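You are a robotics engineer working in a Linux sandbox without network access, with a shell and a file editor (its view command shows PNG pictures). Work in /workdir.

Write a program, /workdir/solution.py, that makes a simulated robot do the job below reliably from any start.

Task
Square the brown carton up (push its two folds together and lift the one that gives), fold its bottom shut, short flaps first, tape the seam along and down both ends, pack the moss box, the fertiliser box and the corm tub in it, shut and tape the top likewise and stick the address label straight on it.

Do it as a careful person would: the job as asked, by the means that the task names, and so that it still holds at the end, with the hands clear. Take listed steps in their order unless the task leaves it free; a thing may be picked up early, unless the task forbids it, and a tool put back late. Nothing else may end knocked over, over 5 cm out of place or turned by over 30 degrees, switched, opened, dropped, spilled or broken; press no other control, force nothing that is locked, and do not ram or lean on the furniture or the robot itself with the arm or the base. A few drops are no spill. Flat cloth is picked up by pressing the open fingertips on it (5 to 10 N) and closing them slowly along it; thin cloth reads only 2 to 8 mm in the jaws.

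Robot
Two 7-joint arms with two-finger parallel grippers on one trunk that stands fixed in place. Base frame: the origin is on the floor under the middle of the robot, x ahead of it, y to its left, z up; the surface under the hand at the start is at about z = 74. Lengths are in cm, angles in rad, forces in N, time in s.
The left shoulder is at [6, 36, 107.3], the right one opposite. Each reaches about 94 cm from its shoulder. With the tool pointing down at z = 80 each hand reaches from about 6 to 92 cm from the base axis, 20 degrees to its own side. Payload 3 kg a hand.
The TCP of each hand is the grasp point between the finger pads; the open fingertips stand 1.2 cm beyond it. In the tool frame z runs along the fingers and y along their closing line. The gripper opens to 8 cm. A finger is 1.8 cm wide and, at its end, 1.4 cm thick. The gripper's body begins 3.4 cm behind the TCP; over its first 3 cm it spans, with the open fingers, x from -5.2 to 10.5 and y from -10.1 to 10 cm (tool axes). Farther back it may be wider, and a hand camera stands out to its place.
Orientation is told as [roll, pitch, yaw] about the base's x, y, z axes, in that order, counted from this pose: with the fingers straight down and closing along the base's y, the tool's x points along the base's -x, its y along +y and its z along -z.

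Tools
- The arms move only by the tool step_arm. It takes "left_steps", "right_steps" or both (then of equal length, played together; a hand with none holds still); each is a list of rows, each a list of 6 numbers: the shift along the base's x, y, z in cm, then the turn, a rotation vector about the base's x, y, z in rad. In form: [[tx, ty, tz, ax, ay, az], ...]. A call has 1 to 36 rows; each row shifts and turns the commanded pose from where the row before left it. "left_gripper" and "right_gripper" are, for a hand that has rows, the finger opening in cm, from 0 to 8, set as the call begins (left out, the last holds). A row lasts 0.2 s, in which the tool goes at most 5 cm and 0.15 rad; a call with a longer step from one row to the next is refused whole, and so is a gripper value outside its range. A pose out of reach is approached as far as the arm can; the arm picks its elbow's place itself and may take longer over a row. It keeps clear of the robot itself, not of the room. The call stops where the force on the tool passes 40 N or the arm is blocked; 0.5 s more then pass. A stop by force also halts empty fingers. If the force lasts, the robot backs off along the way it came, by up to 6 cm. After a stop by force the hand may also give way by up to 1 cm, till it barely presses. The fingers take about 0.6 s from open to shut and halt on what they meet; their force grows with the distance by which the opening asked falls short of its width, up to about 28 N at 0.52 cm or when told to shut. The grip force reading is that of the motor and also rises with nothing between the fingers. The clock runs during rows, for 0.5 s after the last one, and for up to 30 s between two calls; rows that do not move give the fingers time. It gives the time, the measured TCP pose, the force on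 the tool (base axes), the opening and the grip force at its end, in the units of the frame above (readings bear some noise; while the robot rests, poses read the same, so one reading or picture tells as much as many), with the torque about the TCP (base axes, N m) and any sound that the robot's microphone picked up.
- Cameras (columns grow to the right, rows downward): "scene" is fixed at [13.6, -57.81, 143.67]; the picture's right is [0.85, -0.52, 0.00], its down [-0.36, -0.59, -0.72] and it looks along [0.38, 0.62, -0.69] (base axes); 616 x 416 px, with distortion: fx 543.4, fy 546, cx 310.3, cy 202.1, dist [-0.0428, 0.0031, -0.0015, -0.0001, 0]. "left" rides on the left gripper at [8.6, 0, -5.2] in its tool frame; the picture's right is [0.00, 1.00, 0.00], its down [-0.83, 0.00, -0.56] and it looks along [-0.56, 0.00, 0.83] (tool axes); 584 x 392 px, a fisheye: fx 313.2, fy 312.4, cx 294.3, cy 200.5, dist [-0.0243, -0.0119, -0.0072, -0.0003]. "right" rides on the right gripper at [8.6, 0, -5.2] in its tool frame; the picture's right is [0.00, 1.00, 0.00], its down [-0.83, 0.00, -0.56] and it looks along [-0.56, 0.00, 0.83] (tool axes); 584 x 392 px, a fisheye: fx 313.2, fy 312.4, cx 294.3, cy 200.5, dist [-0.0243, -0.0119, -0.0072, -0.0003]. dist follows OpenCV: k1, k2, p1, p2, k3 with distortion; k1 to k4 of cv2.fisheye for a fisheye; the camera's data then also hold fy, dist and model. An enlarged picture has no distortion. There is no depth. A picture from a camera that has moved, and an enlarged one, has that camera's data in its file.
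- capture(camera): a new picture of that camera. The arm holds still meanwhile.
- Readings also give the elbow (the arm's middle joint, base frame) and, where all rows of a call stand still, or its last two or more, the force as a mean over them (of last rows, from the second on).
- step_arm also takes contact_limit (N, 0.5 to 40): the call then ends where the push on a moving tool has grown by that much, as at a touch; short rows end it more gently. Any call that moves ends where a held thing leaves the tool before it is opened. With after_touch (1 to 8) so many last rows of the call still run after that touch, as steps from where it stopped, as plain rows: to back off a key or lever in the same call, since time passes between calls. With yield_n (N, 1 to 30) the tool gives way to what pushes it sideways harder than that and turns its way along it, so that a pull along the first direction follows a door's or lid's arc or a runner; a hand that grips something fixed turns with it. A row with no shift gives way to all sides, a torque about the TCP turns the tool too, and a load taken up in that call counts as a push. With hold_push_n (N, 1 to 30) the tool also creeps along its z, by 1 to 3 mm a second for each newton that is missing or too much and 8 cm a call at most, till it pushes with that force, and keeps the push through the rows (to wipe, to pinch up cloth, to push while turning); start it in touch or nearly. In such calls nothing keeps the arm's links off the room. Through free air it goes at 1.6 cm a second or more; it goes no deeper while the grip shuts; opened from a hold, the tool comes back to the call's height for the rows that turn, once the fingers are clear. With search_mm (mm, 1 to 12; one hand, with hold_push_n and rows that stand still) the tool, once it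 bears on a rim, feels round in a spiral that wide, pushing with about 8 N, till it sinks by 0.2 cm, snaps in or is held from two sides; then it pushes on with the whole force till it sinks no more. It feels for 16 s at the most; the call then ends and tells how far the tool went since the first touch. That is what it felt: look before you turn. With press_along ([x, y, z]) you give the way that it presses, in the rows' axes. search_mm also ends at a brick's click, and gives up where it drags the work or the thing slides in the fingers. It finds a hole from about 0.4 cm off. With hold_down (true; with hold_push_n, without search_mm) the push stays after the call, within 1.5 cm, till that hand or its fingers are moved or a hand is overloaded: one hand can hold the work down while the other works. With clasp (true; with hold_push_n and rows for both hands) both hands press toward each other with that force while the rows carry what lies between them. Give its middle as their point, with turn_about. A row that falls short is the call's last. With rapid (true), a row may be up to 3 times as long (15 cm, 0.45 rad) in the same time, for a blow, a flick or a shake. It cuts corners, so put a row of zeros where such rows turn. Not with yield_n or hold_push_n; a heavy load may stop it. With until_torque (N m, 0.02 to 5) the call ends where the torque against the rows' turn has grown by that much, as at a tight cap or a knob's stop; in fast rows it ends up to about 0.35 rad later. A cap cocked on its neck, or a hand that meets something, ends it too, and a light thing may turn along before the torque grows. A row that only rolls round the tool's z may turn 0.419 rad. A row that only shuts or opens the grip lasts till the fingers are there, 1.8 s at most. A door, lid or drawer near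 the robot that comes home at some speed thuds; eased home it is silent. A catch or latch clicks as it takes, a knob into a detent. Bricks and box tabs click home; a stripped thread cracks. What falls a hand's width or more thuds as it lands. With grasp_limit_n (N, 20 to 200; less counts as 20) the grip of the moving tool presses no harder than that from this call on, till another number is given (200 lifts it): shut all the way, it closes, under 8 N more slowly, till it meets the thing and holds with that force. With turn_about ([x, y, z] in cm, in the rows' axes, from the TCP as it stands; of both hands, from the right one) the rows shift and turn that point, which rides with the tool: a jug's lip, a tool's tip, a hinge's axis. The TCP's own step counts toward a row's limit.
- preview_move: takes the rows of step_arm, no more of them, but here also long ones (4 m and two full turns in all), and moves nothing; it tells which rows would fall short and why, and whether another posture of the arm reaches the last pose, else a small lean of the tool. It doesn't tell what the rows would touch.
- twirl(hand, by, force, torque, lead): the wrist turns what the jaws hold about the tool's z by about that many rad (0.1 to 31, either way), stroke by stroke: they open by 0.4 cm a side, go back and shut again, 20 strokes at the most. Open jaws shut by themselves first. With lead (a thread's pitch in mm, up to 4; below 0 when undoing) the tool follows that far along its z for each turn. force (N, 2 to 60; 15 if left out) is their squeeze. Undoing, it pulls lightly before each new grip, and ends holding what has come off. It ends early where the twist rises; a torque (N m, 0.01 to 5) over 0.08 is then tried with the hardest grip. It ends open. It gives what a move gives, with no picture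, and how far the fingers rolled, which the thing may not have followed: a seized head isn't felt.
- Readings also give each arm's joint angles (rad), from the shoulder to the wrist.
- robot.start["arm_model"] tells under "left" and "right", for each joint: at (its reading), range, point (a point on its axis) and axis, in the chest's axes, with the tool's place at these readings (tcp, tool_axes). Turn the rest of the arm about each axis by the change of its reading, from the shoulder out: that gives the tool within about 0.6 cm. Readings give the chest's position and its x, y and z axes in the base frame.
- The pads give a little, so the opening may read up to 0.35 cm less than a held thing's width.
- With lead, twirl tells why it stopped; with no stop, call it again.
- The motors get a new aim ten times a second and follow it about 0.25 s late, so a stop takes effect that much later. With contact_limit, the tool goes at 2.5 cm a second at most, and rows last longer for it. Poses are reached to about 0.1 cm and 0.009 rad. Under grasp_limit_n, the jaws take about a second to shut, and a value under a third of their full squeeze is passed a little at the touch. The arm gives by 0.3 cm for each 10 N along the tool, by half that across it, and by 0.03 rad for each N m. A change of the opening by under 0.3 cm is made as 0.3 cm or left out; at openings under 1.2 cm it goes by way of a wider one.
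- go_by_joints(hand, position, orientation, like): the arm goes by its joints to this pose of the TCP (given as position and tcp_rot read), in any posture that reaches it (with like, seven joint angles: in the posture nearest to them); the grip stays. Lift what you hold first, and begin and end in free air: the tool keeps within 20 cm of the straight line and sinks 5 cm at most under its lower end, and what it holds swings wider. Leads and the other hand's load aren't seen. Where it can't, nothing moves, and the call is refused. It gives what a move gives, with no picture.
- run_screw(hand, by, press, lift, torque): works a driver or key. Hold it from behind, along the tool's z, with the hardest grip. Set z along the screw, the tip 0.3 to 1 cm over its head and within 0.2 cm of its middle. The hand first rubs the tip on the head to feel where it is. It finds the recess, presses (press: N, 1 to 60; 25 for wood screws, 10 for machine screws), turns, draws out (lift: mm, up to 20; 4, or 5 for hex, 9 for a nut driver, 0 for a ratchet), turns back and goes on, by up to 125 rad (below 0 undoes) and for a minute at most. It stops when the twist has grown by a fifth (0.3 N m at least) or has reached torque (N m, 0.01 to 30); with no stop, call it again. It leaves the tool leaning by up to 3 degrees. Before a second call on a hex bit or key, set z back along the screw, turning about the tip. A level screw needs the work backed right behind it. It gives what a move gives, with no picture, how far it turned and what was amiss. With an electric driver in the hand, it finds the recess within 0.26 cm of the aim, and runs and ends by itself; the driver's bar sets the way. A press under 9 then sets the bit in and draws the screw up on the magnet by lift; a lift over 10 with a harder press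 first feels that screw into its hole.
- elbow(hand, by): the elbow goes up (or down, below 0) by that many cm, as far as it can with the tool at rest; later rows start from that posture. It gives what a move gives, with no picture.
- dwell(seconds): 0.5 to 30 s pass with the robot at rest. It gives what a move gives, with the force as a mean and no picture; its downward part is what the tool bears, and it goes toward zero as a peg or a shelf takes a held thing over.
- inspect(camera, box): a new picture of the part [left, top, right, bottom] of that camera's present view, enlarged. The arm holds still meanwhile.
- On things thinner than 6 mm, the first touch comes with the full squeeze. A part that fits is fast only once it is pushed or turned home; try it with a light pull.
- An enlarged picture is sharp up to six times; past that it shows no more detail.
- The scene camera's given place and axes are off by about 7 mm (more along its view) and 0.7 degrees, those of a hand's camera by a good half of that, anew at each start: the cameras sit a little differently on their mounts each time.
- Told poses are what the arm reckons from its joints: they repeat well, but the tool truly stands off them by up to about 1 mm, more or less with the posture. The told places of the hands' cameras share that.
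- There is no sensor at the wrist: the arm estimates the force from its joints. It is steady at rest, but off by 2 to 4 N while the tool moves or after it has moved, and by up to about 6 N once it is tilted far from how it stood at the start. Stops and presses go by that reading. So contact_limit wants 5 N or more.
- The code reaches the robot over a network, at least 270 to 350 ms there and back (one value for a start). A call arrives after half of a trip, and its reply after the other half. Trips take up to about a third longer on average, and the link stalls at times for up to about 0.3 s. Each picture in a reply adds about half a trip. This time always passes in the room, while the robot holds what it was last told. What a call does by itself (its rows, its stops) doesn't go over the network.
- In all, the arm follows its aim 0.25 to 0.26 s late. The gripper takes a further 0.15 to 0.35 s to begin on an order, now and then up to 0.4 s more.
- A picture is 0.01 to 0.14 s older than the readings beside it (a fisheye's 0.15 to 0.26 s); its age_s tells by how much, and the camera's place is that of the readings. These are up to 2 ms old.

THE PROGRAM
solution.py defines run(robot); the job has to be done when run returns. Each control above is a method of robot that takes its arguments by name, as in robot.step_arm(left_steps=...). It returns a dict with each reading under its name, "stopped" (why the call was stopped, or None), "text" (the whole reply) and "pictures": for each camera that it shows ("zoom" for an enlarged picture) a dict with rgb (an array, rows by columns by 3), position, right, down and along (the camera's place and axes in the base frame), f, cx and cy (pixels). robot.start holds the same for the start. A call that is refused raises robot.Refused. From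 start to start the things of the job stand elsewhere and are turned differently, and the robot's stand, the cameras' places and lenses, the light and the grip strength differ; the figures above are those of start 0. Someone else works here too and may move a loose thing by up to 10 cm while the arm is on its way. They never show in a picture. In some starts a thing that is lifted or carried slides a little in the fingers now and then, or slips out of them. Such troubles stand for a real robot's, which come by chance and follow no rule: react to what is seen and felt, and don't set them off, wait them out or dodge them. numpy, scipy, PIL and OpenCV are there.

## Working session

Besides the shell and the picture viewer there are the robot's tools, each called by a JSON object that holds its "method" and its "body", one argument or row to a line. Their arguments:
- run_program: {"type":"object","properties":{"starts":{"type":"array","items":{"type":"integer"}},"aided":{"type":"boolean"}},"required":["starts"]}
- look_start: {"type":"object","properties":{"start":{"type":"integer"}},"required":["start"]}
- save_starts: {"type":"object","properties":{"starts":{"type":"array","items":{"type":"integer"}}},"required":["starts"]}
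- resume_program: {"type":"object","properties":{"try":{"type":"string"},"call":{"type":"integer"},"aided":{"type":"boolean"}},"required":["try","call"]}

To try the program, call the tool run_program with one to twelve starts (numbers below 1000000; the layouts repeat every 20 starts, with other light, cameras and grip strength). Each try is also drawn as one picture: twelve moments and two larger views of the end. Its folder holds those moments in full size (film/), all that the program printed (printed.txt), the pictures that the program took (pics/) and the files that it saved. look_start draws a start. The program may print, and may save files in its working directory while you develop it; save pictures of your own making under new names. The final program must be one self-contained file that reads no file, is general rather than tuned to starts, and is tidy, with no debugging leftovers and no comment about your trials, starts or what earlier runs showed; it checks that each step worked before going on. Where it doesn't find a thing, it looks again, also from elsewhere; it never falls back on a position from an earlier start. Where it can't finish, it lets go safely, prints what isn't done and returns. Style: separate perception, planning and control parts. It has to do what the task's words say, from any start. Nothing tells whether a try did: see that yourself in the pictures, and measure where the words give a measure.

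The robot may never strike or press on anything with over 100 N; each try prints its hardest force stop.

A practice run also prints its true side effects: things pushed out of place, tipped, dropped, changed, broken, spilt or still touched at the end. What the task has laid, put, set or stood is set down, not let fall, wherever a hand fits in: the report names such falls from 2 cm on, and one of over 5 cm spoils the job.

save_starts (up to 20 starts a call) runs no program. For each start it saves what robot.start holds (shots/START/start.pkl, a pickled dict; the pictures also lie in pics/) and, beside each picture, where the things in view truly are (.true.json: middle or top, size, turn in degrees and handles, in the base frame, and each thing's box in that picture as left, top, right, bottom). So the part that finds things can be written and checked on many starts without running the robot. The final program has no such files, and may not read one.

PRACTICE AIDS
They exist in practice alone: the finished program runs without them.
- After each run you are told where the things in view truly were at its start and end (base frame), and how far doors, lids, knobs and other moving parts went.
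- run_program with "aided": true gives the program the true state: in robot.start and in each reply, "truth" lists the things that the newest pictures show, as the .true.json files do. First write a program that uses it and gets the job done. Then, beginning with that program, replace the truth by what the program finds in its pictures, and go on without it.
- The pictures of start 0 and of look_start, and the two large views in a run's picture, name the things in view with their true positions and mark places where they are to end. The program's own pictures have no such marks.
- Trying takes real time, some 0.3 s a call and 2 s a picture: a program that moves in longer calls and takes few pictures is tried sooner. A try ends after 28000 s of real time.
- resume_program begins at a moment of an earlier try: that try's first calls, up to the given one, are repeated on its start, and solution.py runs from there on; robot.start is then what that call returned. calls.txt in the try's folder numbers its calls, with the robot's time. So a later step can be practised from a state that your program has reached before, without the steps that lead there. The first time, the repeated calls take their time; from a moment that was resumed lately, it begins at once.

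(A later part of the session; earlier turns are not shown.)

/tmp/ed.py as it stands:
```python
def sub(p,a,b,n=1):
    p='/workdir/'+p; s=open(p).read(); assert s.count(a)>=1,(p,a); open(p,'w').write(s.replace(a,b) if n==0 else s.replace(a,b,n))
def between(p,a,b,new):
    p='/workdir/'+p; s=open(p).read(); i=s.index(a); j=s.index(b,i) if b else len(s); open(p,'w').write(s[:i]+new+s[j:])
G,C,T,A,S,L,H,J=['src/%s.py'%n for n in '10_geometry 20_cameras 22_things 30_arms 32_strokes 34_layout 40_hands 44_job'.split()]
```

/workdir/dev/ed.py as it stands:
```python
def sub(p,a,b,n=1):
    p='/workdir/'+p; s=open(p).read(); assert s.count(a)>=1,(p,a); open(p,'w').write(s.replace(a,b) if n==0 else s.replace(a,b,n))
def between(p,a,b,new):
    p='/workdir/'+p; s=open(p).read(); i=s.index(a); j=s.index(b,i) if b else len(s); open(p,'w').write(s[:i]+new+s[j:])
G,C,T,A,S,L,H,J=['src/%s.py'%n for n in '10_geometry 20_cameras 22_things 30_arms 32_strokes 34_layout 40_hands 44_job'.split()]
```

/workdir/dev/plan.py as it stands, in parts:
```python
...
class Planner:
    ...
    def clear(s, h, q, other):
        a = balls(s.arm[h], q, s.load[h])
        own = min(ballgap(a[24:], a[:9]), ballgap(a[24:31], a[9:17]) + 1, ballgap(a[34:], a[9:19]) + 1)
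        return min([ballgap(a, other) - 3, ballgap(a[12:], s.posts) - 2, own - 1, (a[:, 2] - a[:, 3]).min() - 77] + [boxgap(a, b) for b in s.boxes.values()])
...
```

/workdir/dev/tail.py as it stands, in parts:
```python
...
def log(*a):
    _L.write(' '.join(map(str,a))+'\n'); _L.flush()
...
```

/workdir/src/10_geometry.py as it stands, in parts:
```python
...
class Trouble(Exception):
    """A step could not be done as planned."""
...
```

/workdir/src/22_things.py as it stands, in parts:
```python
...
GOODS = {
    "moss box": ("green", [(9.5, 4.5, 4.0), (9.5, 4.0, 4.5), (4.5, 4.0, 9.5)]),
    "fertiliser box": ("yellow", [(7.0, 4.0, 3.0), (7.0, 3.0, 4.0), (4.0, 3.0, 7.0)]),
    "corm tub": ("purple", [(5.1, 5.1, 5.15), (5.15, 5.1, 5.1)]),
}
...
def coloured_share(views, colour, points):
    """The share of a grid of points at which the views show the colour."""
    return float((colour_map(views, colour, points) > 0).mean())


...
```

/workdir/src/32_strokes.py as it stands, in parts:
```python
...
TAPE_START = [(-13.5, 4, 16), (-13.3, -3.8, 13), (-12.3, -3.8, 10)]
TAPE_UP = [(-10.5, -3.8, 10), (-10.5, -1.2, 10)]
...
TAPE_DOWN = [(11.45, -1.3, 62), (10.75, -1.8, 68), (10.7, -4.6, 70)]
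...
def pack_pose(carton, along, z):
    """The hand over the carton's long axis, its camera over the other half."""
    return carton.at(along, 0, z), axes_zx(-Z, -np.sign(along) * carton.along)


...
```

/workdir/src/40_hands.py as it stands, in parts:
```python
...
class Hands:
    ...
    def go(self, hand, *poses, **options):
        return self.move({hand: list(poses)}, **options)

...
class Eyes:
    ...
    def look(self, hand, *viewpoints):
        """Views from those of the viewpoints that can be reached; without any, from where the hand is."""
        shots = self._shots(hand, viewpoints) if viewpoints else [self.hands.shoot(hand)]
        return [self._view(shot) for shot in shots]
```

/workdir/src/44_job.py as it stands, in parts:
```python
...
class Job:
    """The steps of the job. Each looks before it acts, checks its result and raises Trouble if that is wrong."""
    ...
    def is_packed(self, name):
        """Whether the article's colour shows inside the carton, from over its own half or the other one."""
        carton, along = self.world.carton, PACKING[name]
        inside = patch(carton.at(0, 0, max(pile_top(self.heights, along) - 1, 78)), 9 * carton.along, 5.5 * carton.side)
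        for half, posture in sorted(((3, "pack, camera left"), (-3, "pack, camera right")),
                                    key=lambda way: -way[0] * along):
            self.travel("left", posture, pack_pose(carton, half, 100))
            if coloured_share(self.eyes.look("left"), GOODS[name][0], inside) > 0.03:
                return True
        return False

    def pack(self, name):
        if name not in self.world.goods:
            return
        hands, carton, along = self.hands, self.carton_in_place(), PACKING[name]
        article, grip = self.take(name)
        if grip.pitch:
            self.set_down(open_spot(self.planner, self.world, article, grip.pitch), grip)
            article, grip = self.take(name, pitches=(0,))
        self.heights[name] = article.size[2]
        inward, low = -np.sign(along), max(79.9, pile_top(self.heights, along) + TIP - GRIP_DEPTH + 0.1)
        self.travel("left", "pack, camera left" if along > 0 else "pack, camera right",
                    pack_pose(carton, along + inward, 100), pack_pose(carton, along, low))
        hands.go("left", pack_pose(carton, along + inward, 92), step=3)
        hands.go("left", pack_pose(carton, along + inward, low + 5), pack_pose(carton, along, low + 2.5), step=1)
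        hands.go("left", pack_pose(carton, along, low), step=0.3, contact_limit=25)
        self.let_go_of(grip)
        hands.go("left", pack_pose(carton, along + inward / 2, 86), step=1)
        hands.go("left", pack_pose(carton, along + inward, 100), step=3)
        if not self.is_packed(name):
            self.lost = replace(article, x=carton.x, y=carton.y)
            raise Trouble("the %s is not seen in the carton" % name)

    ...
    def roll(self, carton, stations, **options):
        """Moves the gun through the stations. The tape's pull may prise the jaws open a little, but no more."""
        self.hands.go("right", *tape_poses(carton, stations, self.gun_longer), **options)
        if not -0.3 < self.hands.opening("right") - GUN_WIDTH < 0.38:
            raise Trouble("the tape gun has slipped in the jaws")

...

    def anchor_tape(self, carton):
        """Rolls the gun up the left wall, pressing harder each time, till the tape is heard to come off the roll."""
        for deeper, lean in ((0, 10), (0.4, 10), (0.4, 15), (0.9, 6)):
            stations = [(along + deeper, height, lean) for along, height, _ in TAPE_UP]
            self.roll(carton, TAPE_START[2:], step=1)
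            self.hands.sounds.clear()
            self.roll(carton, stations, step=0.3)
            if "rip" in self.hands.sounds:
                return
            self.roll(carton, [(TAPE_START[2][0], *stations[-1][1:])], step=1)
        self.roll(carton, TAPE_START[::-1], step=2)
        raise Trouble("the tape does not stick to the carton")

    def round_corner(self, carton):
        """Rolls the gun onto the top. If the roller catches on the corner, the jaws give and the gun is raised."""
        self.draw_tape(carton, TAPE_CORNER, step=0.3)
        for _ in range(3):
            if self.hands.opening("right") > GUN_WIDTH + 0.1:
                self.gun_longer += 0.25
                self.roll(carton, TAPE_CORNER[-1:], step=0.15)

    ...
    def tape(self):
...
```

{"method": "resume_program", "body": {
  "try": "097_start185",
  "call": 183,
  "aided": true
}}

```text
start 185: the program ran to its end; ended at 602 s after 71 calls; force stops 0; side effects: none; picture: runs/098_start185/film.png
truly, at the start (base frame, cm): brown carton middle [43.9, -5.8, 74.2], turned -106.0 degrees; moss box middle [47.5, 16.4, 76.0], turned -98.0 degrees; brown carton inside top [40.1, -4.6, 80.8], turned -106.0 degrees; fertiliser box middle [36.7, 20.2, 75.5], turned -136.0 degrees; corm tub middle [35.1, 11.2, 76.6], turned -95.0 degrees; address label middle [57.0, 16.6, 81.5], turned -90.0 degrees; brown carton back top flap middle [47.8, -20.4, 75.0], turned to 0.0 degrees (shut 90.0, open 0.0); brown carton right top flap middle [46.4, -23.7, 74.4], turned to -0.0 degrees (shut 90.0, open 0.0); brown carton back wall middle [40.2, -18.2, 75.0], turned to 178.0 degrees (shut 90.0, open 0.0); green tape gun middle [49.9, -36.3, 76.9], turned 3.0 degrees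; brown carton right wall middle [39.2, -21.6, 74.4], turned to 2.0 degrees (shut 90.0, open 0.0); brown carton front top flap middle [51.5, -8.0, 74.2], turned to 0.0 degrees (shut 90.0, open 0.0); brown carton left top flap middle [52.1, -4.5, 74.8], turned to 0.0 degrees (shut 90.0, open 0.0); label feeder middle [61.0, 16.6, 77.7], turned -90.0 degrees; brown carton back bottom flap middle [32.7, -16.0, 75.0], turned to 0.0 degrees (shut 90.0, open 0.0); brown carton left wall middle [44.9, -2.4, 74.8], turned to 2.0 degrees (shut 90.0, open 0.0)
truly, at the end (base frame, cm): brown carton middle [41.6, -8.7, 85.1], turned -95.0 degrees; moss box middle [47.5, 16.4, 76.0], turned -98.0 degrees; brown carton inside top [48.3, -9.3, 89.1], turned -95.0 degrees; fertiliser box middle [36.7, 20.2, 75.5], turned -136.0 degrees; corm tub middle [67.9, 6.8, 76.6], turned -125.0 degrees; address label middle [57.0, 16.6, 81.5], turned -90.0 degrees; square post middle [56.7, -59.5, 83.2], turned -90.0 degrees; square post middle [63.3, -59.5, 83.2], turned -90.0 degrees; seedling pot middle [48.0, -59.5, 78.0], turned -170.0 degrees; post holder middle [60.0, -59.5, 75.4], turned -90.0 degrees; seedling pot middle [39.5, -59.5, 78.0], turned 170.0 degrees; brown carton left bottom flap middle [48.8, -2.6, 89.3], turned to 90.0 degrees (shut 90.0, open 0.0); brown carton left wall middle [49.2, 0.7, 85.1], turned to 89.0 degrees (shut 90.0, open 0.0); green tape gun middle [50.5, -36.3, 76.9], turned 4.0 degrees; lamp bar middle [60.5, -79.0, 74.7], turned -90.0 degrees; lamp leaflet middle [78.9, -79.0, 87.3], turned -90.0 degrees
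truly, parts that move: brown carton back top flap turns from 90 (shut) to 0 (open) degrees: 0 at the start, -0.8 to 3.5 on the way, -0.4 at the end; brown carton right top flap turns from 90 (shut) to 0 (open) degrees: -0 at the start, -0 to -0 on the way, -0 at the end; brown carton back wall turns from 90 (shut) to 0 (open) degrees: 178 at the start, 45.3 to 178 on the way, 91 at the end; brown carton right wall turns from 90 (shut) to 0 (open) degrees: 2 at the start, 2 to 134.7 on the way, 89 at the end; brown carton front top flap turns from 90 (shut) to 0 (open) degrees: 0 at the start, 0 to 13.5 on the way, 4.8 at the end; brown carton left top flap turns from 90 (shut) to 0 (open) degrees: 0 at the start, 0 to 0 on the way, 0 at the end; brown carton back bottom flap turns from 90 (shut) to 0 (open) degrees: 0 at the start, -0.3 to 90.4 on the way, 90 at the end; brown carton left wall turns from 90 (shut) to 0 (open) degrees: 2 at the start, 2 to 134.7 on the way, 89 at the end
```

```bash
cd /workdir; awk '/GRIPF/{p=1} p' runs/098*/log.txt | grep -v "capt\| go_b" | head -n 40 | cut -c1-120
```

```text
GRIPF 19.4
  #204 step anchor:898 R(49.2 3.5 104.7) F(-4 0 -5) o2.20 M(0.18 -0.15 0.19)
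  #205 step anchor:900 R(49.0 1.2 104.8) F(-2 5 -6) o2.24 M(0.81 -0.03 0.20) rip
  #206 step anchor:901 R(49.0 1.1 107.4) F(-2 5 -6) o2.26 M(0.67 -0.34 0.15)
GRIPF 19.9 ['rip']
  #207 step draw_tape:515 R(48.9 -0.8 109.7) F(-3 3 6) o2.20 M(0.25 -0.17 0.27) rip, rip
  #208 step draw_tape:515 R(48.7 -3.2 109.8) F(-1 3 9) o2.20 M(0.21 -0.45 0.25) rip
  #209 step end_tape:568 L(47.5 -14.7 93.3) F(2 -1 -2) o8.00 M(-0.03 -0.22 0.05)
  #210 step end_tape:569 L(40.2 -4.5 95.3) F(2 -1 -0) o8.00 M(0.00 0.09 0.01)
  #211 step draw_tape:515 R(47.5 -17.8 109.8) F(-2 2 10) o2.20 M(0.13 -0.20 0.28) rip, rip, rip, rip, rip
  #212 step end_tape:571 L(43.8 -4.9 93.3) F(2 1 0) o8.00 M(-0.39 0.28 -0.03)
  #213 step end_tape:572 L(43.8 -5.0 91.2) F(2 0 23) o8.00 M(0.10 0.02 -0.03)
  #214 step draw_tape:515 R(46.8 -27.8 107.6) F(-3 2 -6) o2.20 M(0.05 -0.23 0.31)
  #215 step draw_tape:515 R(46.2 -34.1 102.9) F(-2 1 -4) o2.20 M(-0.04 -0.12 0.31)
  #216 step finish_tape:559 R(46.1 -35.5 100.0) F(-4 1 -4) o2.20 M(-0.26 -0.23 0.37)
  #217 step finish_tape:561 R(46.1 -36.1 94.6) F(-5 -2 -5) o2.34 M(-0.32 -0.09 0.19)
  #218 step finish_tape:559 R(46.2 -35.4 100.1) F(-3 1 -5) o2.36 M(-0.02 -0.11 0.16)
  #219 step finish_tape:561 R(46.2 -35.8 94.6) F(-2 -2 -5) o2.43 M(-0.37 -0.07 0.46)
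  #220 step finish_tape:559 R(46.2 -35.3 100.2) F(-2 2 -6) o2.43 M(-0.07 -0.16 0.28)
  #221 step finish_tape:561 R(46.1 -35.2 94.7) F(-3 -1 -5) o2.53 M(-0.48 -0.15 0.28) rip
  #222 step end_tape:577 R(46.3 -33.6 98.5) F(-2 1 -7) o2.53 M(-0.01 -0.02 0.17)
  #223 step end_tape:577 R(46.5 -31.1 100.7) F(-4 1 -6) o2.51 M(0.04 -0.05 0.15)
  #224 step end_tape:577 R(46.6 -29.2 101.8) F(-2 1 -5) o2.39 M(-0.07 -0.10 0.16)
  #225 step end_tape:577 R(46.8 -27.7 102.5) F(-3 -0 -5) o2.34 M(-0.04 -0.19 0.09)
  #226 step end_tape:577 R(46.9 -26.6 103.1) F(-2 -3 -4) o2.34 M(-0.17 -0.25 -0.02)
  #227 step end_tape:577 R(47.0 -25.4 103.5) F(-3 -5 0) o2.36 M(-0.39 -0.32 -0.09)
  #228 step end_tape:580 R(46.6 -30.9 113.9) F(-1 2 -6) o2.22 M(-0.03 -0.11 0.20) snap
  #229 step end_tape:581 L(42.2 -4.7 101.3) F(0 -1 -1) o8.00 M(-0.25 -0.21 0.10)
  #236 step put_gun_back:501 R(45.9 -38.2 78.0) F(-0 1 -4) o2.20 M(0.02 0.31 -0.06)
  #237 step put_gun_back:502 R(46.0 -38.2 77.0) F(0 -0 -3) o2.20 M(0.11 0.15 -0.07)
  #238 step put_gun_back:503 R(45.9 -38.2 77.1) F(1 -0 0) o4.50 M(0.22 0.02 -0.06)
  #239 step put_gun_back:506 R(45.9 -38.2 86.0) F(-1 1 -0) o4.50 M(0.11 0.03 -0.16)
  FIT Carton  (48.4 -9.4 -94.4 3.0 90.0 90.0 90.0 90.0) v4 ERR -0.04 0.05 0.1 | z85.1 w89 T?,0,5,0 B90,90,90,90
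  TAPE down 4.0 6.2 off 0.0 -0.1 []
END (limit)
```

```bash
cd /workdir; cat > /tmp/fix.py <<'E'
exec(open('/workdir/dev/ed.py').read())
s=open(J).read()
a=s.index('    def anchor_tape(self, carton):'); b=s.index('    def round_corner(self, carton):')
s=s[:a]+'''    def anchor_tape(self, carton):
        """Rolls the gun up the left wall, reaching farther each time, till the tape is heard to come off the roll.

        The roller is set on briskly, since weak jaws give way before a slow push makes the tape stick.
        """
        for deeper, lean, run_up in ((0, 10, 2.5), (0.4, 10, 3.2), (0.7, 7, 4.0), (1.0, 5, 4.5)):
            low, high = [(along + deeper, height, lean) for along, height, _ in TAPE_UP]
            self.roll(carton, [(low[0] - run_up, *low[1:])], step=1)
            self.hands.sounds.clear()
            self.roll(carton, [low], step=5)
            self.roll(carton, [high], step=0.3)
            if "rip" in self.hands.sounds:
                return
            self.roll(carton, [(TAPE_START[-1][0], *high[1:])], step=1)
        self.roll(carton, TAPE_START[::-1], step=2)
        raise Trouble("the tape does not stick to the carton")

'''+s[b:]
open(J,'w').write(s)
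sub(J,'GUN_WIDTH < 0.38','GUN_WIDTH < 0.45')
sub(J,'inside) > 0.03','inside) > 0.012')
sub(J,'''        hands.go("left", pack_pose(carton, along + inward, low + 5), pack_pose(carton, along, low + 2.5), step=1)
''','''        over = max(83.5, low + 1.5)
        hands.go("left", pack_pose(carton, along + inward / 2, over + 1.5), pack_pose(carton, along, over), step=1)
        hands.go("left", pack_pose(carton, along, min(over, low + 2.5)), step=1)
''')
E
python3 /tmp/fix.py; sed -n '/    def pack(self/,/is not seen in the carton/p' src/44_job.py; grep -h SHARE runs/09[23]*/log.txt | awk '{print $2,$3}' | sort | uniq -c | awk '{printf "%s %s x%s; ",$2,$3,$1}'
```

```text
    def pack(self, name):
        if name not in self.world.goods:
            return
        hands, carton, along = self.hands, self.carton_in_place(), PACKING[name]
        article, grip = self.take(name)
        if grip.pitch:
            self.set_down(open_spot(self.planner, self.world, article, grip.pitch), grip)
            article, grip = self.take(name, pitches=(0,))
        self.heights[name] = article.size[2]
        inward, low = -np.sign(along), max(79.9, pile_top(self.heights, along) + TIP - GRIP_DEPTH + 0.1)
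        self.travel("left", "pack, camera left" if along > 0 else "pack, camera right",
                    pack_pose(carton, along + inward, 100), pack_pose(carton, along, low))
        hands.go("left", pack_pose(carton, along + inward, 92), step=3)
        over = max(83.5, low + 1.5)
        hands.go("left", pack_pose(carton, along + inward / 2, over + 1.5), pack_pose(carton, along, over), step=1)
        hands.go("left", pack_pose(carton, along, min(over, low + 2.5)), step=1)
        hands.go("left", pack_pose(carton, along, low), step=0.3, contact_limit=25)
        self.let_go_of(grip)
        hands.go("left", pack_pose(carton, along + inward / 2, 86), step=1)
        hands.go("left", pack_pose(carton, along + inward, 100), step=3)
        if not self.is_packed(name):
            self.lost = replace(article, x=carton.x, y=carton.y)
            raise Trouble("the %s is not seen in the carton" % name)
green 0.00 x4; green 0.13 x1; green 0.14 x1; green 0.16 x3; green 0.18 x1; green 0.19 x3; green 0.20 x2; green 0.21 x2; green 0.22 x4; purple 0.00 x2; purple 0.11 x12; purple 0.12 x5; yellow 0.10 x1; yellow 0.11 x3; yellow 0.12 x1; yellow 0.13 x3; yellow 0.14 x2; yellow 0.15 x3; yellow 0.16 x3; yellow 0.17 x1; 
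```

```bash
cd /workdir; cat > /tmp/fix.py <<'E'
exec(open('/workdir/dev/ed.py').read())
sub(J,'''        hands.go("left", pack_pose(carton, along + inward / 2, over + 1.5), pack_pose(carton, along, over), step=1)
        hands.go("left", pack_pose(carton, along, min(over, low + 2.5)), step=1)
''','''        way = [(along + inward / 2, over + 1.5), (along, over), (along, min(over, low + 2.5))]
        hands.go("left", *[pack_pose(carton, *at) for at in way], step=1)
''')
E
python3 /tmp/fix.py; ./build 99
```

```text
smoke ok
```

{"method": "run_program", "body": {
  "starts": [185,187,133,163],
  "aided": true
}}

```text
start 185: the program ran to its end; ended at 1685 s after 710 calls; force stops 0; side effects: none; picture: runs/099_start185/film.png
truly, at the start (base frame, cm): brown carton middle [43.9, -5.8, 74.2], turned -106.0 degrees; moss box middle [47.5, 16.4, 76.0], turned -98.0 degrees; brown carton inside top [40.1, -4.6, 80.8], turned -106.0 degrees; fertiliser box middle [36.7, 20.2, 75.5], turned -136.0 degrees; corm tub middle [35.1, 11.2, 76.6], turned -95.0 degrees; address label middle [57.0, 16.6, 81.5], turned -90.0 degrees; brown carton back top flap middle [47.8, -20.4, 75.0], turned to 0.0 degrees (shut 90.0, open 0.0); brown carton right top flap middle [46.4, -23.7, 74.4], turned to -0.0 degrees (shut 90.0, open 0.0); brown carton back wall middle [40.2, -18.2, 75.0], turned to 178.0 degrees (shut 90.0, open 0.0); green tape gun middle [49.9, -36.3, 76.9], turned 3.0 degrees; brown carton right wall middle [39.2, -21.6, 74.4], turned to 2.0 degrees (shut 90.0, open 0.0); brown carton front top flap middle [51.5, -8.0, 74.2], turned to 0.0 degrees (shut 90.0, open 0.0); brown carton left top flap middle [52.1, -4.5, 74.8],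 turned to 0.0 degrees (shut 90.0, open 0.0); label feeder middle [61.0, 16.6, 77.7], turned -90.0 degrees; brown carton back bottom flap middle [32.7, -16.0, 75.0], turned to 0.0 degrees (shut 90.0, open 0.0); brown carton left wall middle [44.9, -2.4, 74.8], turned to 2.0 degrees (shut 90.0, open 0.0)
truly, at the end (base frame, cm): brown carton middle [41.7, -8.7, 85.1], turned -95.0 degrees; moss box middle [47.5, 16.4, 76.0], turned -98.0 degrees; brown carton inside top [48.3, -9.3, 89.1], turned -95.0 degrees; fertiliser box middle [36.7, 20.2, 75.5], turned -136.0 degrees; corm tub middle [67.9, 6.7, 76.6], turned -125.0 degrees; address label middle [57.0, 16.6, 81.5], turned -90.0 degrees; square post middle [56.7, -59.5, 83.2], turned -90.0 degrees; square post middle [63.3, -59.5, 83.2], turned -90.0 degrees; seedling pot middle [48.0, -59.5, 78.0], turned -170.0 degrees; post holder middle [60.0, -59.5, 75.4], turned -90.0 degrees; seedling pot middle [39.5, -59.5, 78.0], turned 170.0 degrees; brown carton left bottom flap middle [48.9, -2.5, 89.3], turned to 90.0 degrees (shut 90.0, open 0.0); brown carton left wall middle [49.2, 0.8, 85.1], turned to 89.5 degrees (shut 90.0, open 0.0); green tape gun middle [50.4, -36.3, 76.9], turned 3.0 degrees; lamp bar middle [60.5, -79.0, 74.7], turned -90.0 degrees; lamp leaflet middle [78.9, -79.0, 87.3], turned -90.0 degrees
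truly, parts that move: brown carton back top flap turns from 90 (shut) to 0 (open) degrees: 0 at the start, -1.7 to 2.6 on the way, -0.7 at the end; brown carton right top flap turns from 90 (shut) to 0 (open) degrees: -0 at the start, -0 to -0 on the way, -0 at the end; brown carton back wall turns from 90 (shut) to 0 (open) degrees: 178 at the start, 45.2 to 178 on the way, 90.5 at the end; brown carton right wall turns from 90 (shut) to 0 (open) degrees: 2 at the start, 2 to 134.8 on the way, 89.5 at the end; brown carton front top flap turns from 90 (shut) to 0 (open) degrees: 0 at the start, 0 to 16.1 on the way, 6.1 at the end; brown carton left top flap turns from 90 (shut) to 0 (open) degrees: 0 at the start, 0 to 0 on the way, 0 at the end; brown carton back bottom flap turns from 90 (shut) to 0 (open) degrees: 0 at the start, -0.4 to 90.4 on the way, 89.9 at the end; brown carton left wall turns from 90 (shut) to 0 (open) degrees: 2 at the start, 2 to 134.8 on the way, 89.5 at the end

start 187: the program ran to its end; ended at 1342 s after 567 calls; force stops 0; side effects: none; picture: runs/099_start187/film.png
truly, at the start (base frame, cm): brown carton middle [55.2, -8.5, 74.2], turned -73.0 degrees; moss box middle [51.0, 20.8, 76.0], turned -87.0 degrees; brown carton inside top [51.4, -9.7, 80.8], turned -73.0 degrees; fertiliser box middle [61.6, 10.1, 75.5], turned -97.0 degrees; corm tub middle [54.1, 10.5, 76.6], turned 101.0 degrees; address label middle [67.7, 13.8, 81.5], turned -92.0 degrees; brown carton back wall middle [59.0, -20.9, 75.0], turned to 178.0 degrees (shut 90.0, open 0.0); brown carton back bottom flap middle [51.5, -23.3, 75.0], turned to 0.0 degrees (shut 90.0, open 0.0); brown carton back top flap middle [66.6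, -18.6, 75.0], turned to 0.0 degrees (shut 90.0, open 0.0); brown carton front bottom flap middle [47.6, -10.9, 74.2], turned to 0.0 degrees (shut 90.0, open 0.0); brown carton left wall middle [54.1, -5.2, 74.8], turned to 2.0 degrees (shut 90.0, open 0.0); brown carton left bottom flap middle [47.0, -7.4, 74.8], turned to 0.0 degrees (shut 90.0, open 0.0); brown carton front top flap middle [62.7, -6.2, 74.2], turned to 0.0 degrees (shut 90.0, open 0.0); label feeder middle [71.7, 13.6, 77.7], turned -92.0 degrees; brown carton left top flap middle [61.3, -3.0, 74.8], turned to 0.0 degrees (shut 90.0, open 0.0); green tape gun middle [64.8, -40.6, 76.9], turned -14.0 degrees
truly, at the end (base frame, cm): brown carton middle [60.5, -14.3, 78.7], turned -102.0 degrees; address label middle [50.9, -12.5, 83.5], turned 168.0 degrees; square post middle [71.7, -59.5, 83.2], turned -90.0 degrees; seedling pot middle [54.5, -59.5, 78.0], turned 170.0 degrees; seedling pot middle [63.0, -59.5, 78.0], turned -170.0 degrees; square post middle [78.3, -59.5, 83.2], turned -90.0 degrees; light module middle [49.6, -65.2, 74.9], turned 90.0 degrees; green tape gun middle [65.1, -40.7, 76.9], turned -14.0 degrees; post holder middle [75.0, -59.5, 75.4], turned -90.0 degrees; pot saucer middle [52.5, -79.0, 75.7], turned -90.0 degrees; lamp base middle [64.5, -79.0, 75.9], turned -90.0 degrees; brown carton left top flap middle [55.4, -6.4, 82.9], turned to 90.0 degrees (shut 90.0, open 0.0); lamp bar middle [75.5, -79.0, 74.7], turned -90.0 degrees; brown carton left wall middle [55.9, -3.2, 78.7], turned to 88.4 degrees (shut 90.0, open 0.0)
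truly, parts that move: brown carton back wall turns from 90 (shut) to 0 (open) degrees: 178 at the start, 45 to 178 on the way, 91.6 at the end; brown carton back bottom flap turns from 90 (shut) to 0 (open) degrees: 0 at the start, -1.5 to 90.4 on the way, 90 at the end; brown carton back top flap turns from 90 (shut) to 0 (open) degrees: 0 at the start, -98.4 to 90.4 on the way, 90.3 at the end; brown carton front bottom flap turns from 90 (shut) to 0 (open) degrees: 0 at the start, 0 to 90.4 on the way, 90 at the end; brown carton left wall turns from 90 (shut) to 0 (open) degrees: 2 at the start, 2 to 135 on the way, 88.4 at the end; brown carton left bottom flap turns from 90 (shut) to 0 (open) degrees: 0 at the start, -4.4 to 134 on the way, 89.7 at the end; brown carton front top flap turns from 90 (shut) to 0 (open) degrees: 0 at the start, -100.5 to 90.4 on the way, 90.2 at the end; brown carton left top flap turns from 90 (shut) to 0 (open) degrees: 0 at the start, -4.3 to 112.6 on the way, 90 at the end

start 133: the program ran to its end; ended at 1283 s after 547 calls; force stops 0; side effects: none; picture: runs/099_start133/film.png
truly, at the start (base frame, cm): brown carton middle [63.2, -15.1, 74.2], turned -114.0 degrees; moss box middle [45.6, 11.8, 76.0], turned 103.0 degrees; brown carton inside top [59.6, -13.5, 80.8], turned -114.0 degrees; fertiliser box middle [54.6, 5.8, 75.5], turned 86.0 degrees; corm tub middle [46.7, -4.7, 76.6], turned -19.0 degrees; address label middle [67.5, 7.2, 81.5], turned -84.0 degrees; brown carton back wall middle [57.8, -26.9, 75.0], turned to 178.0 degrees (shut 90.0, open 0.0); brown carton right wall middle [56.3, -30.1, 74.4], turned to 2.0 degrees (shut 90.0, open 0.0); brown carton back top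 flap middle [65.0, -30.2, 75.0], turned to 0.0 degrees (shut 90.0, open 0.0); brown carton right top flap middle [63.2, -33.2, 74.4], turned to -0.0 degrees (shut 90.0, open 0.0); brown carton back bottom flap middle [50.6, -23.7, 75.0], turned to 0.0 degrees (shut 90.0, open 0.0); brown carton right bottom flap middle [49.5, -27.0, 74.4], turned to -0.0 degrees (shut 90.0, open 0.0); green tape gun middle [58.1, -51.9, 76.9], turned 14.0 degrees; brown carton front top flap middle [70.3, -18.4, 74.2], turned to 0.0 degrees (shut 90.0, open 0.0); brown carton front bottom flap middle [56.0, -11.8, 74.2], turned to 0.0 degrees (shut 90.0, open 0.0); brown carton left wall middle [64.6, -11.9, 74.8], turned to 2.0 degrees (shut 90.0, open 0.0)
truly, at the end (base frame, cm): brown carton middle [57.3, -23.7, 78.7], turned -101.0 degrees; address label middle [47.4, -22.1, 83.5], turned 170.0 degrees; square post middle [66.7, -69.5, 83.2], turned -90.0 degrees; green tape gun middle [58.4, -51.8, 76.9], turned 15.0 degrees; square post middle [73.3, -69.5, 83.2], turned -90.0 degrees; seedling pot middle [58.0, -69.5, 78.0], turned -170.0 degrees; seedling pot middle [49.5, -69.5, 78.0], turned 170.0 degrees; post holder middle [70.0, -69.5, 75.4], turned -90.0 degrees; brown carton right top flap middle [49.5, -29.2, 82.9], turned to 89.9 degrees (shut 90.0, open 0.0); brown carton right wall middle [48.9, -32.5, 78.7], turned to 89.8 degrees (shut 90.0, open 0.0); light module middle [44.6, -75.2, 74.9], turned 90.0 degrees; brown carton left top flap middle [52.0, -15.7, 82.9], turned to 89.9 degrees (shut 90.0, open 0.0); brown carton front top flap middle [54.1, -23.1, 83.3], turned to 90.2 degrees (shut 90.0, open 0.0); brown carton left wall middle [52.6, -12.4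, 78.7], turned to 89.8 degrees (shut 90.0, open 0.0); brown carton back top flap middle [47.4, -21.8, 83.3], turned to 90.3 degrees (shut 90.0, open 0.0)
truly, parts that move: brown carton back wall turns from 90 (shut) to 0 (open) degrees: 178 at the start, 45.2 to 178 on the way, 90.2 at the end; brown carton right wall turns from 90 (shut) to 0 (open) degrees: 2 at the start, 2 to 134.8 on the way, 89.8 at the end; brown carton back top flap turns from 90 (shut) to 0 (open) degrees: 0 at the start, -96.5 to 90.4 on the way, 90.3 at the end; brown carton right top flap turns from 90 (shut) to 0 (open) degrees: -0 at the start, -0 to 99.1 on the way, 89.9 at the end; brown carton back bottom flap turns from 90 (shut) to 0 (open) degrees: 0 at the start, -0.1 to 90.4 on the way, 90 at the end; brown carton right bottom flap turns from 90 (shut) to 0 (open) degrees: -0 at the start, -0 to 134.1 on the way, 89.6 at the end; brown carton front top flap turns from 90 (shut) to 0 (open) degrees: 0 at the start, -99.5 to 90.4 on the way, 90.2 at the end; brown carton front bottom flap turns from 90 (shut) to 0 (open) degrees: 0 at the start, 0 to 90.4 on the way, 90 at the end

start 163: the program ran to its end; ended at 1403 s after 581 calls; force stops 0; side effects: none; picture: runs/099_start163/film.png
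truly, at the start (base frame, cm): brown carton middle [64.2, -15.1, 74.2], turned -110.0 degrees; moss box middle [44.6, 11.0, 76.0], turned 62.0 degrees; brown carton inside top [60.5, -13.8, 80.8], turned -110.0 degrees; fertiliser box middle [57.2, 11.1, 75.5], turned -34.0 degrees; corm tub middle [51.7, 1.5, 76.6], turned 150.0 degrees; address label middle [67.3, 5.3, 81.5], turned -93.0 degrees; brown carton back bottom flap middle [52.3, -24.6, 75.0], turned to 0.0 degrees (shut 90.0, open 0.0); brown carton back wall middle [59.7, -27.3, 75.0], turned to 178.0 degrees (shut 90.0, open 0.0); brown carton right bottom flap middle [51.5, -28.0, 74.4], turned to -0.0 degrees (shut 90.0, open 0.0); brown carton right wall middle [58.5, -30.6, 74.4], turned to 2.0 degrees (shut 90.0, open 0.0); label feeder middle [71.3, 5.1, 77.7], turned -93.0 degrees; brown carton back top flap middle [67.1, -30.0, 75.0], turned to 0.0 degrees (shut 90.0, open 0.0); brown carton front bottom flap middle [56.8, -12.4, 74.2], turned to 0.0 degrees (shut 90.0, open 0.0); brown carton right top flap middle [65.5, -33.2, 74.4], turned to -0.0 degrees (shut 90.0, open 0.0); brown carton left bottom flap middle [58.4, -9.2, 74.8], turned to 0.0 degrees (shut 90.0, open 0.0); brown carton left wall middle [65.4, -11.8, 74.8], turned to 2.0 degrees (shut 90.0, open 0.0)
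truly, at the end (base frame, cm): brown carton middle [59.1, -18.2, 78.7], turned -103.0 degrees; address label middle [49.5, -16.1, 83.5], turned 167.0 degrees; square post middle [66.7, -69.5, 83.2], turned -90.0 degrees; square post middle [73.3, -69.5, 83.2], turned -90.0 degrees; seedling pot middle [58.0, -69.5, 78.0], turned -170.0 degrees; green tape gun middle [60.7, -46.3, 76.9], turned 7.0 degrees; seedling pot middle [49.5, -69.5, 78.0], turned 170.0 degrees; post holder middle [70.0, -69.5, 75.4], turned -90.0 degrees; light module middle [44.6, -75.2, 74.9], turned 90.0 degrees; brown carton right top flap middle [51.0, -23.5, 82.9], turned to 90.0 degrees (shut 90.0, open 0.0); brown carton left top flap middle [54.1, -10.1, 82.9], turned to 90.0 degrees (shut 90.0, open 0.0); brown carton right wall middle [50.3, -26.7, 78.7], turned to 89.5 degrees (shut 90.0, open 0.0); brown carton left wall middle [54.8, -6.8, 78.7], turned to 89.5 degrees (shut 90.0, open 0.0); brown carton back top flap middle [49.3, -16.1, 83.3], turned to 90.4 degrees (shut 90.0, open 0.0)
truly, parts that move: brown carton back bottom flap turns from 90 (shut) to 0 (open) degrees: 0 at the start, -0.9 to 90.4 on the way, 90 at the end; brown carton back wall turns from 90 (shut) to 0 (open) degrees: 178 at the start, 45 to 178 on the way, 90.5 at the end; brown carton right bottom flap turns from 90 (shut) to 0 (open) degrees: -0 at the start, -0 to 134.1 on the way, 89.6 at the end; brown carton right wall turns from 90 (shut) to 0 (open) degrees: 2 at the start, 2 to 135 on the way, 89.5 at the end; brown carton back top flap turns from 90 (shut) to 0 (open) degrees: 0 at the start, -98.3 to 90.5 on the way, 90.4 at the end; brown carton front bottom flap turns from 90 (shut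) to 0 (open) degrees: 0 at the start, 0 to 90.4 on the way, 90 at the end; brown carton right top flap turns from 90 (shut) to 0 (open) degrees: -0 at the start, -0 to 98.8 on the way, 90 at the end; brown carton left bottom flap turns from 90 (shut) to 0 (open) degrees: 0 at the start, -4.4 to 134.2 on the way, 89.6 at the end
```

```bash
cd /workdir; ./sm 099; for d in runs/099*; do echo $d $(grep -E "step (anchor_tape|finish_tape)" $d/log.txt | sed -E 's/.*step (.).*o2\.([0-9]+)(.*)/\1\2\3/; s/, rip//g; s/ rip/R/' | tr '\n' ' '); grep -h SHARE $d/log.txt | tr -d '\n'; echo; done
```

```text
== 099_start133 none:0  4.2 6.5 0.1 0.0;  6.2 8.0 0.1 0.0; 
1 The job is done.
== 099_start163 none:0  4.2 6.2 -0.1 0.0;  6.2 8.0 -0.2 0.0; 
1 T: pack the fertiliser box: the fertiliser box is not in the jaws.
1 The job is done.
== 099_start185 none:0  4.0 0.2 0.0 0.0 ['the right end']  4.0 0.2 0.0 0.0 ['the right end']  4.2 0.2 0.1 0.0 ['the right end']  4.2 0.0 0.0 0.0 ['the right end']  6.0 0.0 -0.1 0.0 ['the right end']  6.0 0.2 0.0 0.0 ['the right end']  5.8 0.5 0.0 0.0 ['the right end']  6.0 0.2 0.0 0.0 ['the right end']  6.0 0.2 0.1 0.0 ['the right end']  6.0 0.0 0.0 0.0 ['the right end']  5.8 0.2 -0.1 0.0 ['the right end'] 
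1 The tape was not heard to be cut.
1 T: tape the bottom: there is no tape on the right end.
1 The tape was not heard to be cut.
1 T: tape the bottom: there is no tape on the right end.
1 The tape was not heard to be cut.
1 T: tape the bottom: there is no tape on the right end.
1 The tape was not heard to be cut.
3 T: tape the bottom: there is no tape on the right end.
1 Not done: tape the bottom; lay the carton down; stand it upright; spread the top's long flaps; pack the moss b
== 099_start187 none:0  4.0 6.5 0.0 -0.1;  6.2 8.0 -0.1 0.0; 
1 T: pack the moss box: the moss box is not in the jaws.
1 The job is done.
runs/099_start133 a20 a23R a26R f20 f29R a20 a23R a26 f20 f29R, snap
  SHARE green 0.19  SHARE yellow 0.15  SHARE purple 0.10
runs/099_start163 a21 a24R a24 f21 f34R a21 a21R a21 f24 f41R, snap
  SHARE green 0.18  SHARE yellow 0.01  SHARE yellow 0.00  SHARE yellow 0.13  SHARE purple 0.10
runs/099_start185 a20 a24 a26 a20 a20 a28R a30 f20 f32 f32 f39 f39 f49 a20 a24 a26 a20 a20 a30R a30 f20 f28 f28 f36 f38 f45 a20 a22 a24 a20 a20 a26R a26 f20 f30 f30 f39 f39 f49 a20 a24 a24 a20 a20 a28R a30 f20 f34 f36 f41 f41 f53 a20 a22 a24 a20 a20 a28 a28 a20 a20 a30R a32 f22 f39 f39 f47 f49 f58 a20 a24 a24 a20 a20 a30R a30 f20 f34 f34 f41 f41 f53

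runs/099_start187 a20 a24R a25R f20 f32R a20 a25R a25R f20 f27R, snap
  SHARE green 0.00  SHARE green 0.00  SHARE green 0.15  SHARE yellow 0.12  SHARE purple 0.10
```

```bash
cd /workdir; python3 - <<'E'
exec(open('/workdir/dev/ed.py').read())
sub(J,'''            if coloured_share(self.eyes.look("left"), GOODS[name][0], inside) > 0.012:''','''            if coloured_share(self.eyes.look("left"), GOODS[name][0], inside) > least:''')
sub(J,'''        for half, posture in sorted(((3, "pack''','''        least = 0.012 if name == "corm tub" else 0.03
        for half, posture in sorted(((3, "pack''')
E
cat > /tmp/e1.py <<'E'
def exp(job):
    def finish(self,carton):
        self.roll(carton,TAPE_DOWN[:1],step=0.6)
        self.roll(carton,[(11.6,-1.5,80)],step=0.6,turn=0.06)
        for st in [(11.0,-1.8,80),(10.7,-1.8,80),(10.7,-2.7,80),(10.7,-3.6,80),(10.7,-4.6,80)]:
            self.roll(carton,[st],step=0.3)
    Job.finish_tape=finish
    try: job.tape()
    except Trouble as e: log('TROUBLE',e)
    raise _Stop
E
STRICT=1 PEEK=M EXP=/tmp/e1.py ./build 6 099_start185 6
```

```text
smoke ok
call 183
```

{"method": "resume_program", "body": {
  "try": "099_start185",
  "call": 183,
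  "aided": true
}}

```text
start 185: the program ran to its end; ended at 617 s after 86 calls; force stops 0; side effects: none; picture: runs/100_start185/film.png
truly, at the start (base frame, cm): brown carton middle [43.9, -5.8, 74.2], turned -106.0 degrees; moss box middle [47.5, 16.4, 76.0], turned -98.0 degrees; brown carton inside top [40.1, -4.6, 80.8], turned -106.0 degrees; fertiliser box middle [36.7, 20.2, 75.5], turned -136.0 degrees; corm tub middle [35.1, 11.2, 76.6], turned -95.0 degrees; address label middle [57.0, 16.6, 81.5], turned -90.0 degrees; brown carton back top flap middle [47.8, -20.4, 75.0], turned to 0.0 degrees (shut 90.0, open 0.0); brown carton right top flap middle [46.4, -23.7, 74.4], turned to -0.0 degrees (shut 90.0, open 0.0); brown carton back wall middle [40.2, -18.2, 75.0], turned to 178.0 degrees (shut 90.0, open 0.0); green tape gun middle [49.9, -36.3, 76.9], turned 3.0 degrees; brown carton right wall middle [39.2, -21.6, 74.4], turned to 2.0 degrees (shut 90.0, open 0.0); brown carton front top flap middle [51.5, -8.0, 74.2], turned to 0.0 degrees (shut 90.0, open 0.0); brown carton left top flap middle [52.1, -4.5, 74.8], turned to 0.0 degrees (shut 90.0, open 0.0); label feeder middle [61.0, 16.6, 77.7], turned -90.0 degrees; brown carton back bottom flap middle [32.7, -16.0, 75.0], turned to 0.0 degrees (shut 90.0, open 0.0); brown carton left wall middle [44.9, -2.4, 74.8], turned to 2.0 degrees (shut 90.0, open 0.0)
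truly, at the end (base frame, cm): brown carton middle [41.5, -8.7, 85.1], turned -95.0 degrees; moss box middle [47.5, 16.4, 76.0], turned -98.0 degrees; brown carton inside top [48.1, -9.3, 89.1], turned -95.0 degrees; fertiliser box middle [36.7, 20.2, 75.5], turned -136.0 degrees; corm tub middle [67.9, 6.7, 76.6], turned -125.0 degrees; address label middle [57.0, 16.6, 81.5], turned -90.0 degrees; square post middle [56.7, -59.5, 83.2], turned -90.0 degrees; square post middle [63.3, -59.5, 83.2], turned -90.0 degrees; seedling pot middle [48.0, -59.5, 78.0], turned -170.0 degrees; post holder middle [60.0, -59.5, 75.4], turned -90.0 degrees; seedling pot middle [39.5, -59.5, 78.0], turned 170.0 degrees; brown carton left bottom flap middle [48.7, -2.5, 89.3], turned to 90.0 degrees (shut 90.0, open 0.0); brown carton left wall middle [49.0, 0.8, 85.1], turned to 89.5 degrees (shut 90.0, open 0.0); green tape gun middle [50.3, -36.4, 76.9], turned 3.0 degrees; lamp bar middle [60.5, -79.0, 74.7], turned -90.0 degrees; lamp leaflet middle [78.9, -79.0, 87.3], turned -90.0 degrees
truly, parts that move: brown carton back top flap turns from 90 (shut) to 0 (open) degrees: 0 at the start, -1.2 to 2.6 on the way, -0.3 at the end; brown carton right top flap turns from 90 (shut) to 0 (open) degrees: -0 at the start, -0 to -0 on the way, -0 at the end; brown carton back wall turns from 90 (shut) to 0 (open) degrees: 178 at the start, 45.2 to 178 on the way, 90.5 at the end; brown carton right wall turns from 90 (shut) to 0 (open) degrees: 2 at the start, 2 to 134.8 on the way, 89.5 at the end; brown carton front top flap turns from 90 (shut) to 0 (open) degrees: 0 at the start, 0 to 16.1 on the way, 6 at the end; brown carton left top flap turns from 90 (shut) to 0 (open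) degrees: 0 at the start, 0 to 0 on the way, 0 at the end; brown carton back bottom flap turns from 90 (shut) to 0 (open) degrees: 0 at the start, -0.4 to 90.4 on the way, 90 at the end; brown carton left wall turns from 90 (shut) to 0 (open) degrees: 2 at the start, 2 to 134.8 on the way, 89.5 at the end
```

```bash
cd /workdir; awk '/anchor_tape/{p=1} p' runs/100*/log.txt | grep -v "capt\| go_b\|put_gun\| L(" | head -n 40 | cut -c1-110
```

```text
  #204 step anchor_tape:529 R(49.1 3.5 104.7) F(-2 1 -6) o2.20 M(0.12 -0.05 0.20)
  #205 step anchor_tape:531 R(48.8 1.2 104.9) F(-1 5 -5) o2.24 M(0.79 -0.15 0.20)
  #206 step anchor_tape:532 R(48.9 1.2 107.3) F(-2 5 -6) o2.24 M(0.63 -0.35 0.08)
  #207 step anchor_tape:535 R(49.0 2.9 107.4) F(-3 2 -5) o2.20 M(0.06 -0.33 0.18)
  #208 step anchor_tape:529 R(49.0 3.9 104.8) F(-2 1 -5) o2.20 M(0.04 -0.25 0.25)
  #209 step anchor_tape:531 R(48.8 0.8 104.8) F(-2 5 -6) o2.28 M(0.88 -0.26 0.13)
  #210 step anchor_tape:532 R(48.8 0.8 107.4) F(-2 5 -5) o2.28 M(0.66 -0.34 0.16)
  #211 step anchor_tape:535 R(48.9 2.8 107.4) F(-1 1 -5) o2.20 M(-0.03 -0.33 0.25)
  #212 step anchor_tape:529 R(49.1 5.3 104.7) F(-1 2 -4) o2.20 M(-0.07 -0.34 0.33)
  #213 step anchor_tape:531 R(48.8 1.6 104.8) F(-2 6 -4) o2.30 M(0.52 -0.30 0.34) rip
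  #214 step anchor_tape:532 R(48.9 1.5 107.3) F(-0 5 -5) o2.32 M(0.58 -0.28 0.26)
  #215 step draw_tape:518 R(48.7 -0.6 109.8) F(0 6 2) o2.34 M(0.75 0.02 0.31) rip
  #216 step round_corner:545 R(48.7 -0.7 109.9) F(-1 4 1) o2.34 M(0.42 -0.10 0.39)
  #217 step round_corner:545 R(48.7 -0.9 109.9) F(0 2 -4) o2.20 M(0.17 -0.06 0.29) rip
  #218 step start_tape:560 R(48.7 -0.8 109.9) F(0 1 5) o2.20 M(-0.08 -0.05 0.21)
  #219 step draw_tape:518 R(48.5 -3.2 109.9) F(-2 2 6) o2.20 M(0.30 -0.01 0.24) rip
  #222 step draw_tape:518 R(47.3 -17.7 109.8) F(-2 2 10) o2.20 M(0.27 -0.19 0.22) rip, rip, rip, rip
  #225 step draw_tape:518 R(46.5 -27.7 107.8) F(-2 0 -5) o2.20 M(-0.01 -0.01 0.17) rip
  #226 step draw_tape:518 R(46.0 -34.0 103.1) F(-2 0 -4) o2.20 M(-0.18 0.00 0.34)
  #227 step finish:903 R(46.0 -35.5 100.2) F(-4 -1 -4) o2.20 M(-0.25 -0.16 0.21)
  #228 step finish:904 R(45.6 -38.4 94.9) F(-2 0 -5) o2.26 M(-0.08 -0.11 0.22)
  #229 step finish:906 R(45.8 -38.0 94.6) F(-2 -6 -5) o2.30 M(-0.39 -0.05 0.15) rip
  #230 step finish:906 R(45.8 -37.8 94.6) F(-3 -5 -5) o2.36 M(-0.33 -0.04 0.19)
  #231 step finish:906 R(45.7 -37.7 93.7) F(-2 -4 -5) o2.36 M(-0.36 -0.04 0.19) rip
  #232 step finish:906 R(45.7 -37.7 92.8) F(-2 -4 -5) o2.36 M(-0.33 -0.11 0.15)
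  #233 step finish:906 R(45.7 -37.7 91.8) F(-3 -4 -6) o2.36 M(-0.50 0.00 0.27)
  #234 step end_tape:584 R(46.1 -33.8 98.7) F(-3 1 -4) o2.38 M(-0.19 -0.35 0.05)
  #235 step end_tape:584 R(46.3 -31.3 100.8) F(-3 1 -5) o2.38 M(-0.09 -0.12 0.19)
  #236 step end_tape:584 R(46.4 -29.4 102.0) F(-1 1 -5) o2.38 M(-0.05 -0.23 0.20)
  #237 step end_tape:584 R(46.6 -27.9 102.7) F(-2 2 -6) o2.32 M(-0.08 -0.07 0.36)
  #238 step end_tape:584 R(46.6 -26.7 103.2) F(-2 1 -6) o2.30 M(0.04 -0.02 0.14)
  #239 step end_tape:584 R(46.7 -25.5 103.6) F(-3 -2 -3) o2.30 M(-0.36 -0.16 0.20) snap
  #240 step end_tape:587 R(46.2 -30.9 114.1) F(-2 0 -5) o2.22 M(0.08 -0.13 0.16)
  FIT Carton  (48.2 -9.4 -94.6 1.9 90.0 90.0 90.0 90.0) v4 ERR -0.00 0.09 -0.0 | z85.1 w90 T?,0,6,0 B90,90,90,
  TAPE down 4.0 6.5 off -0.1 0.0 []
END (limit)
```

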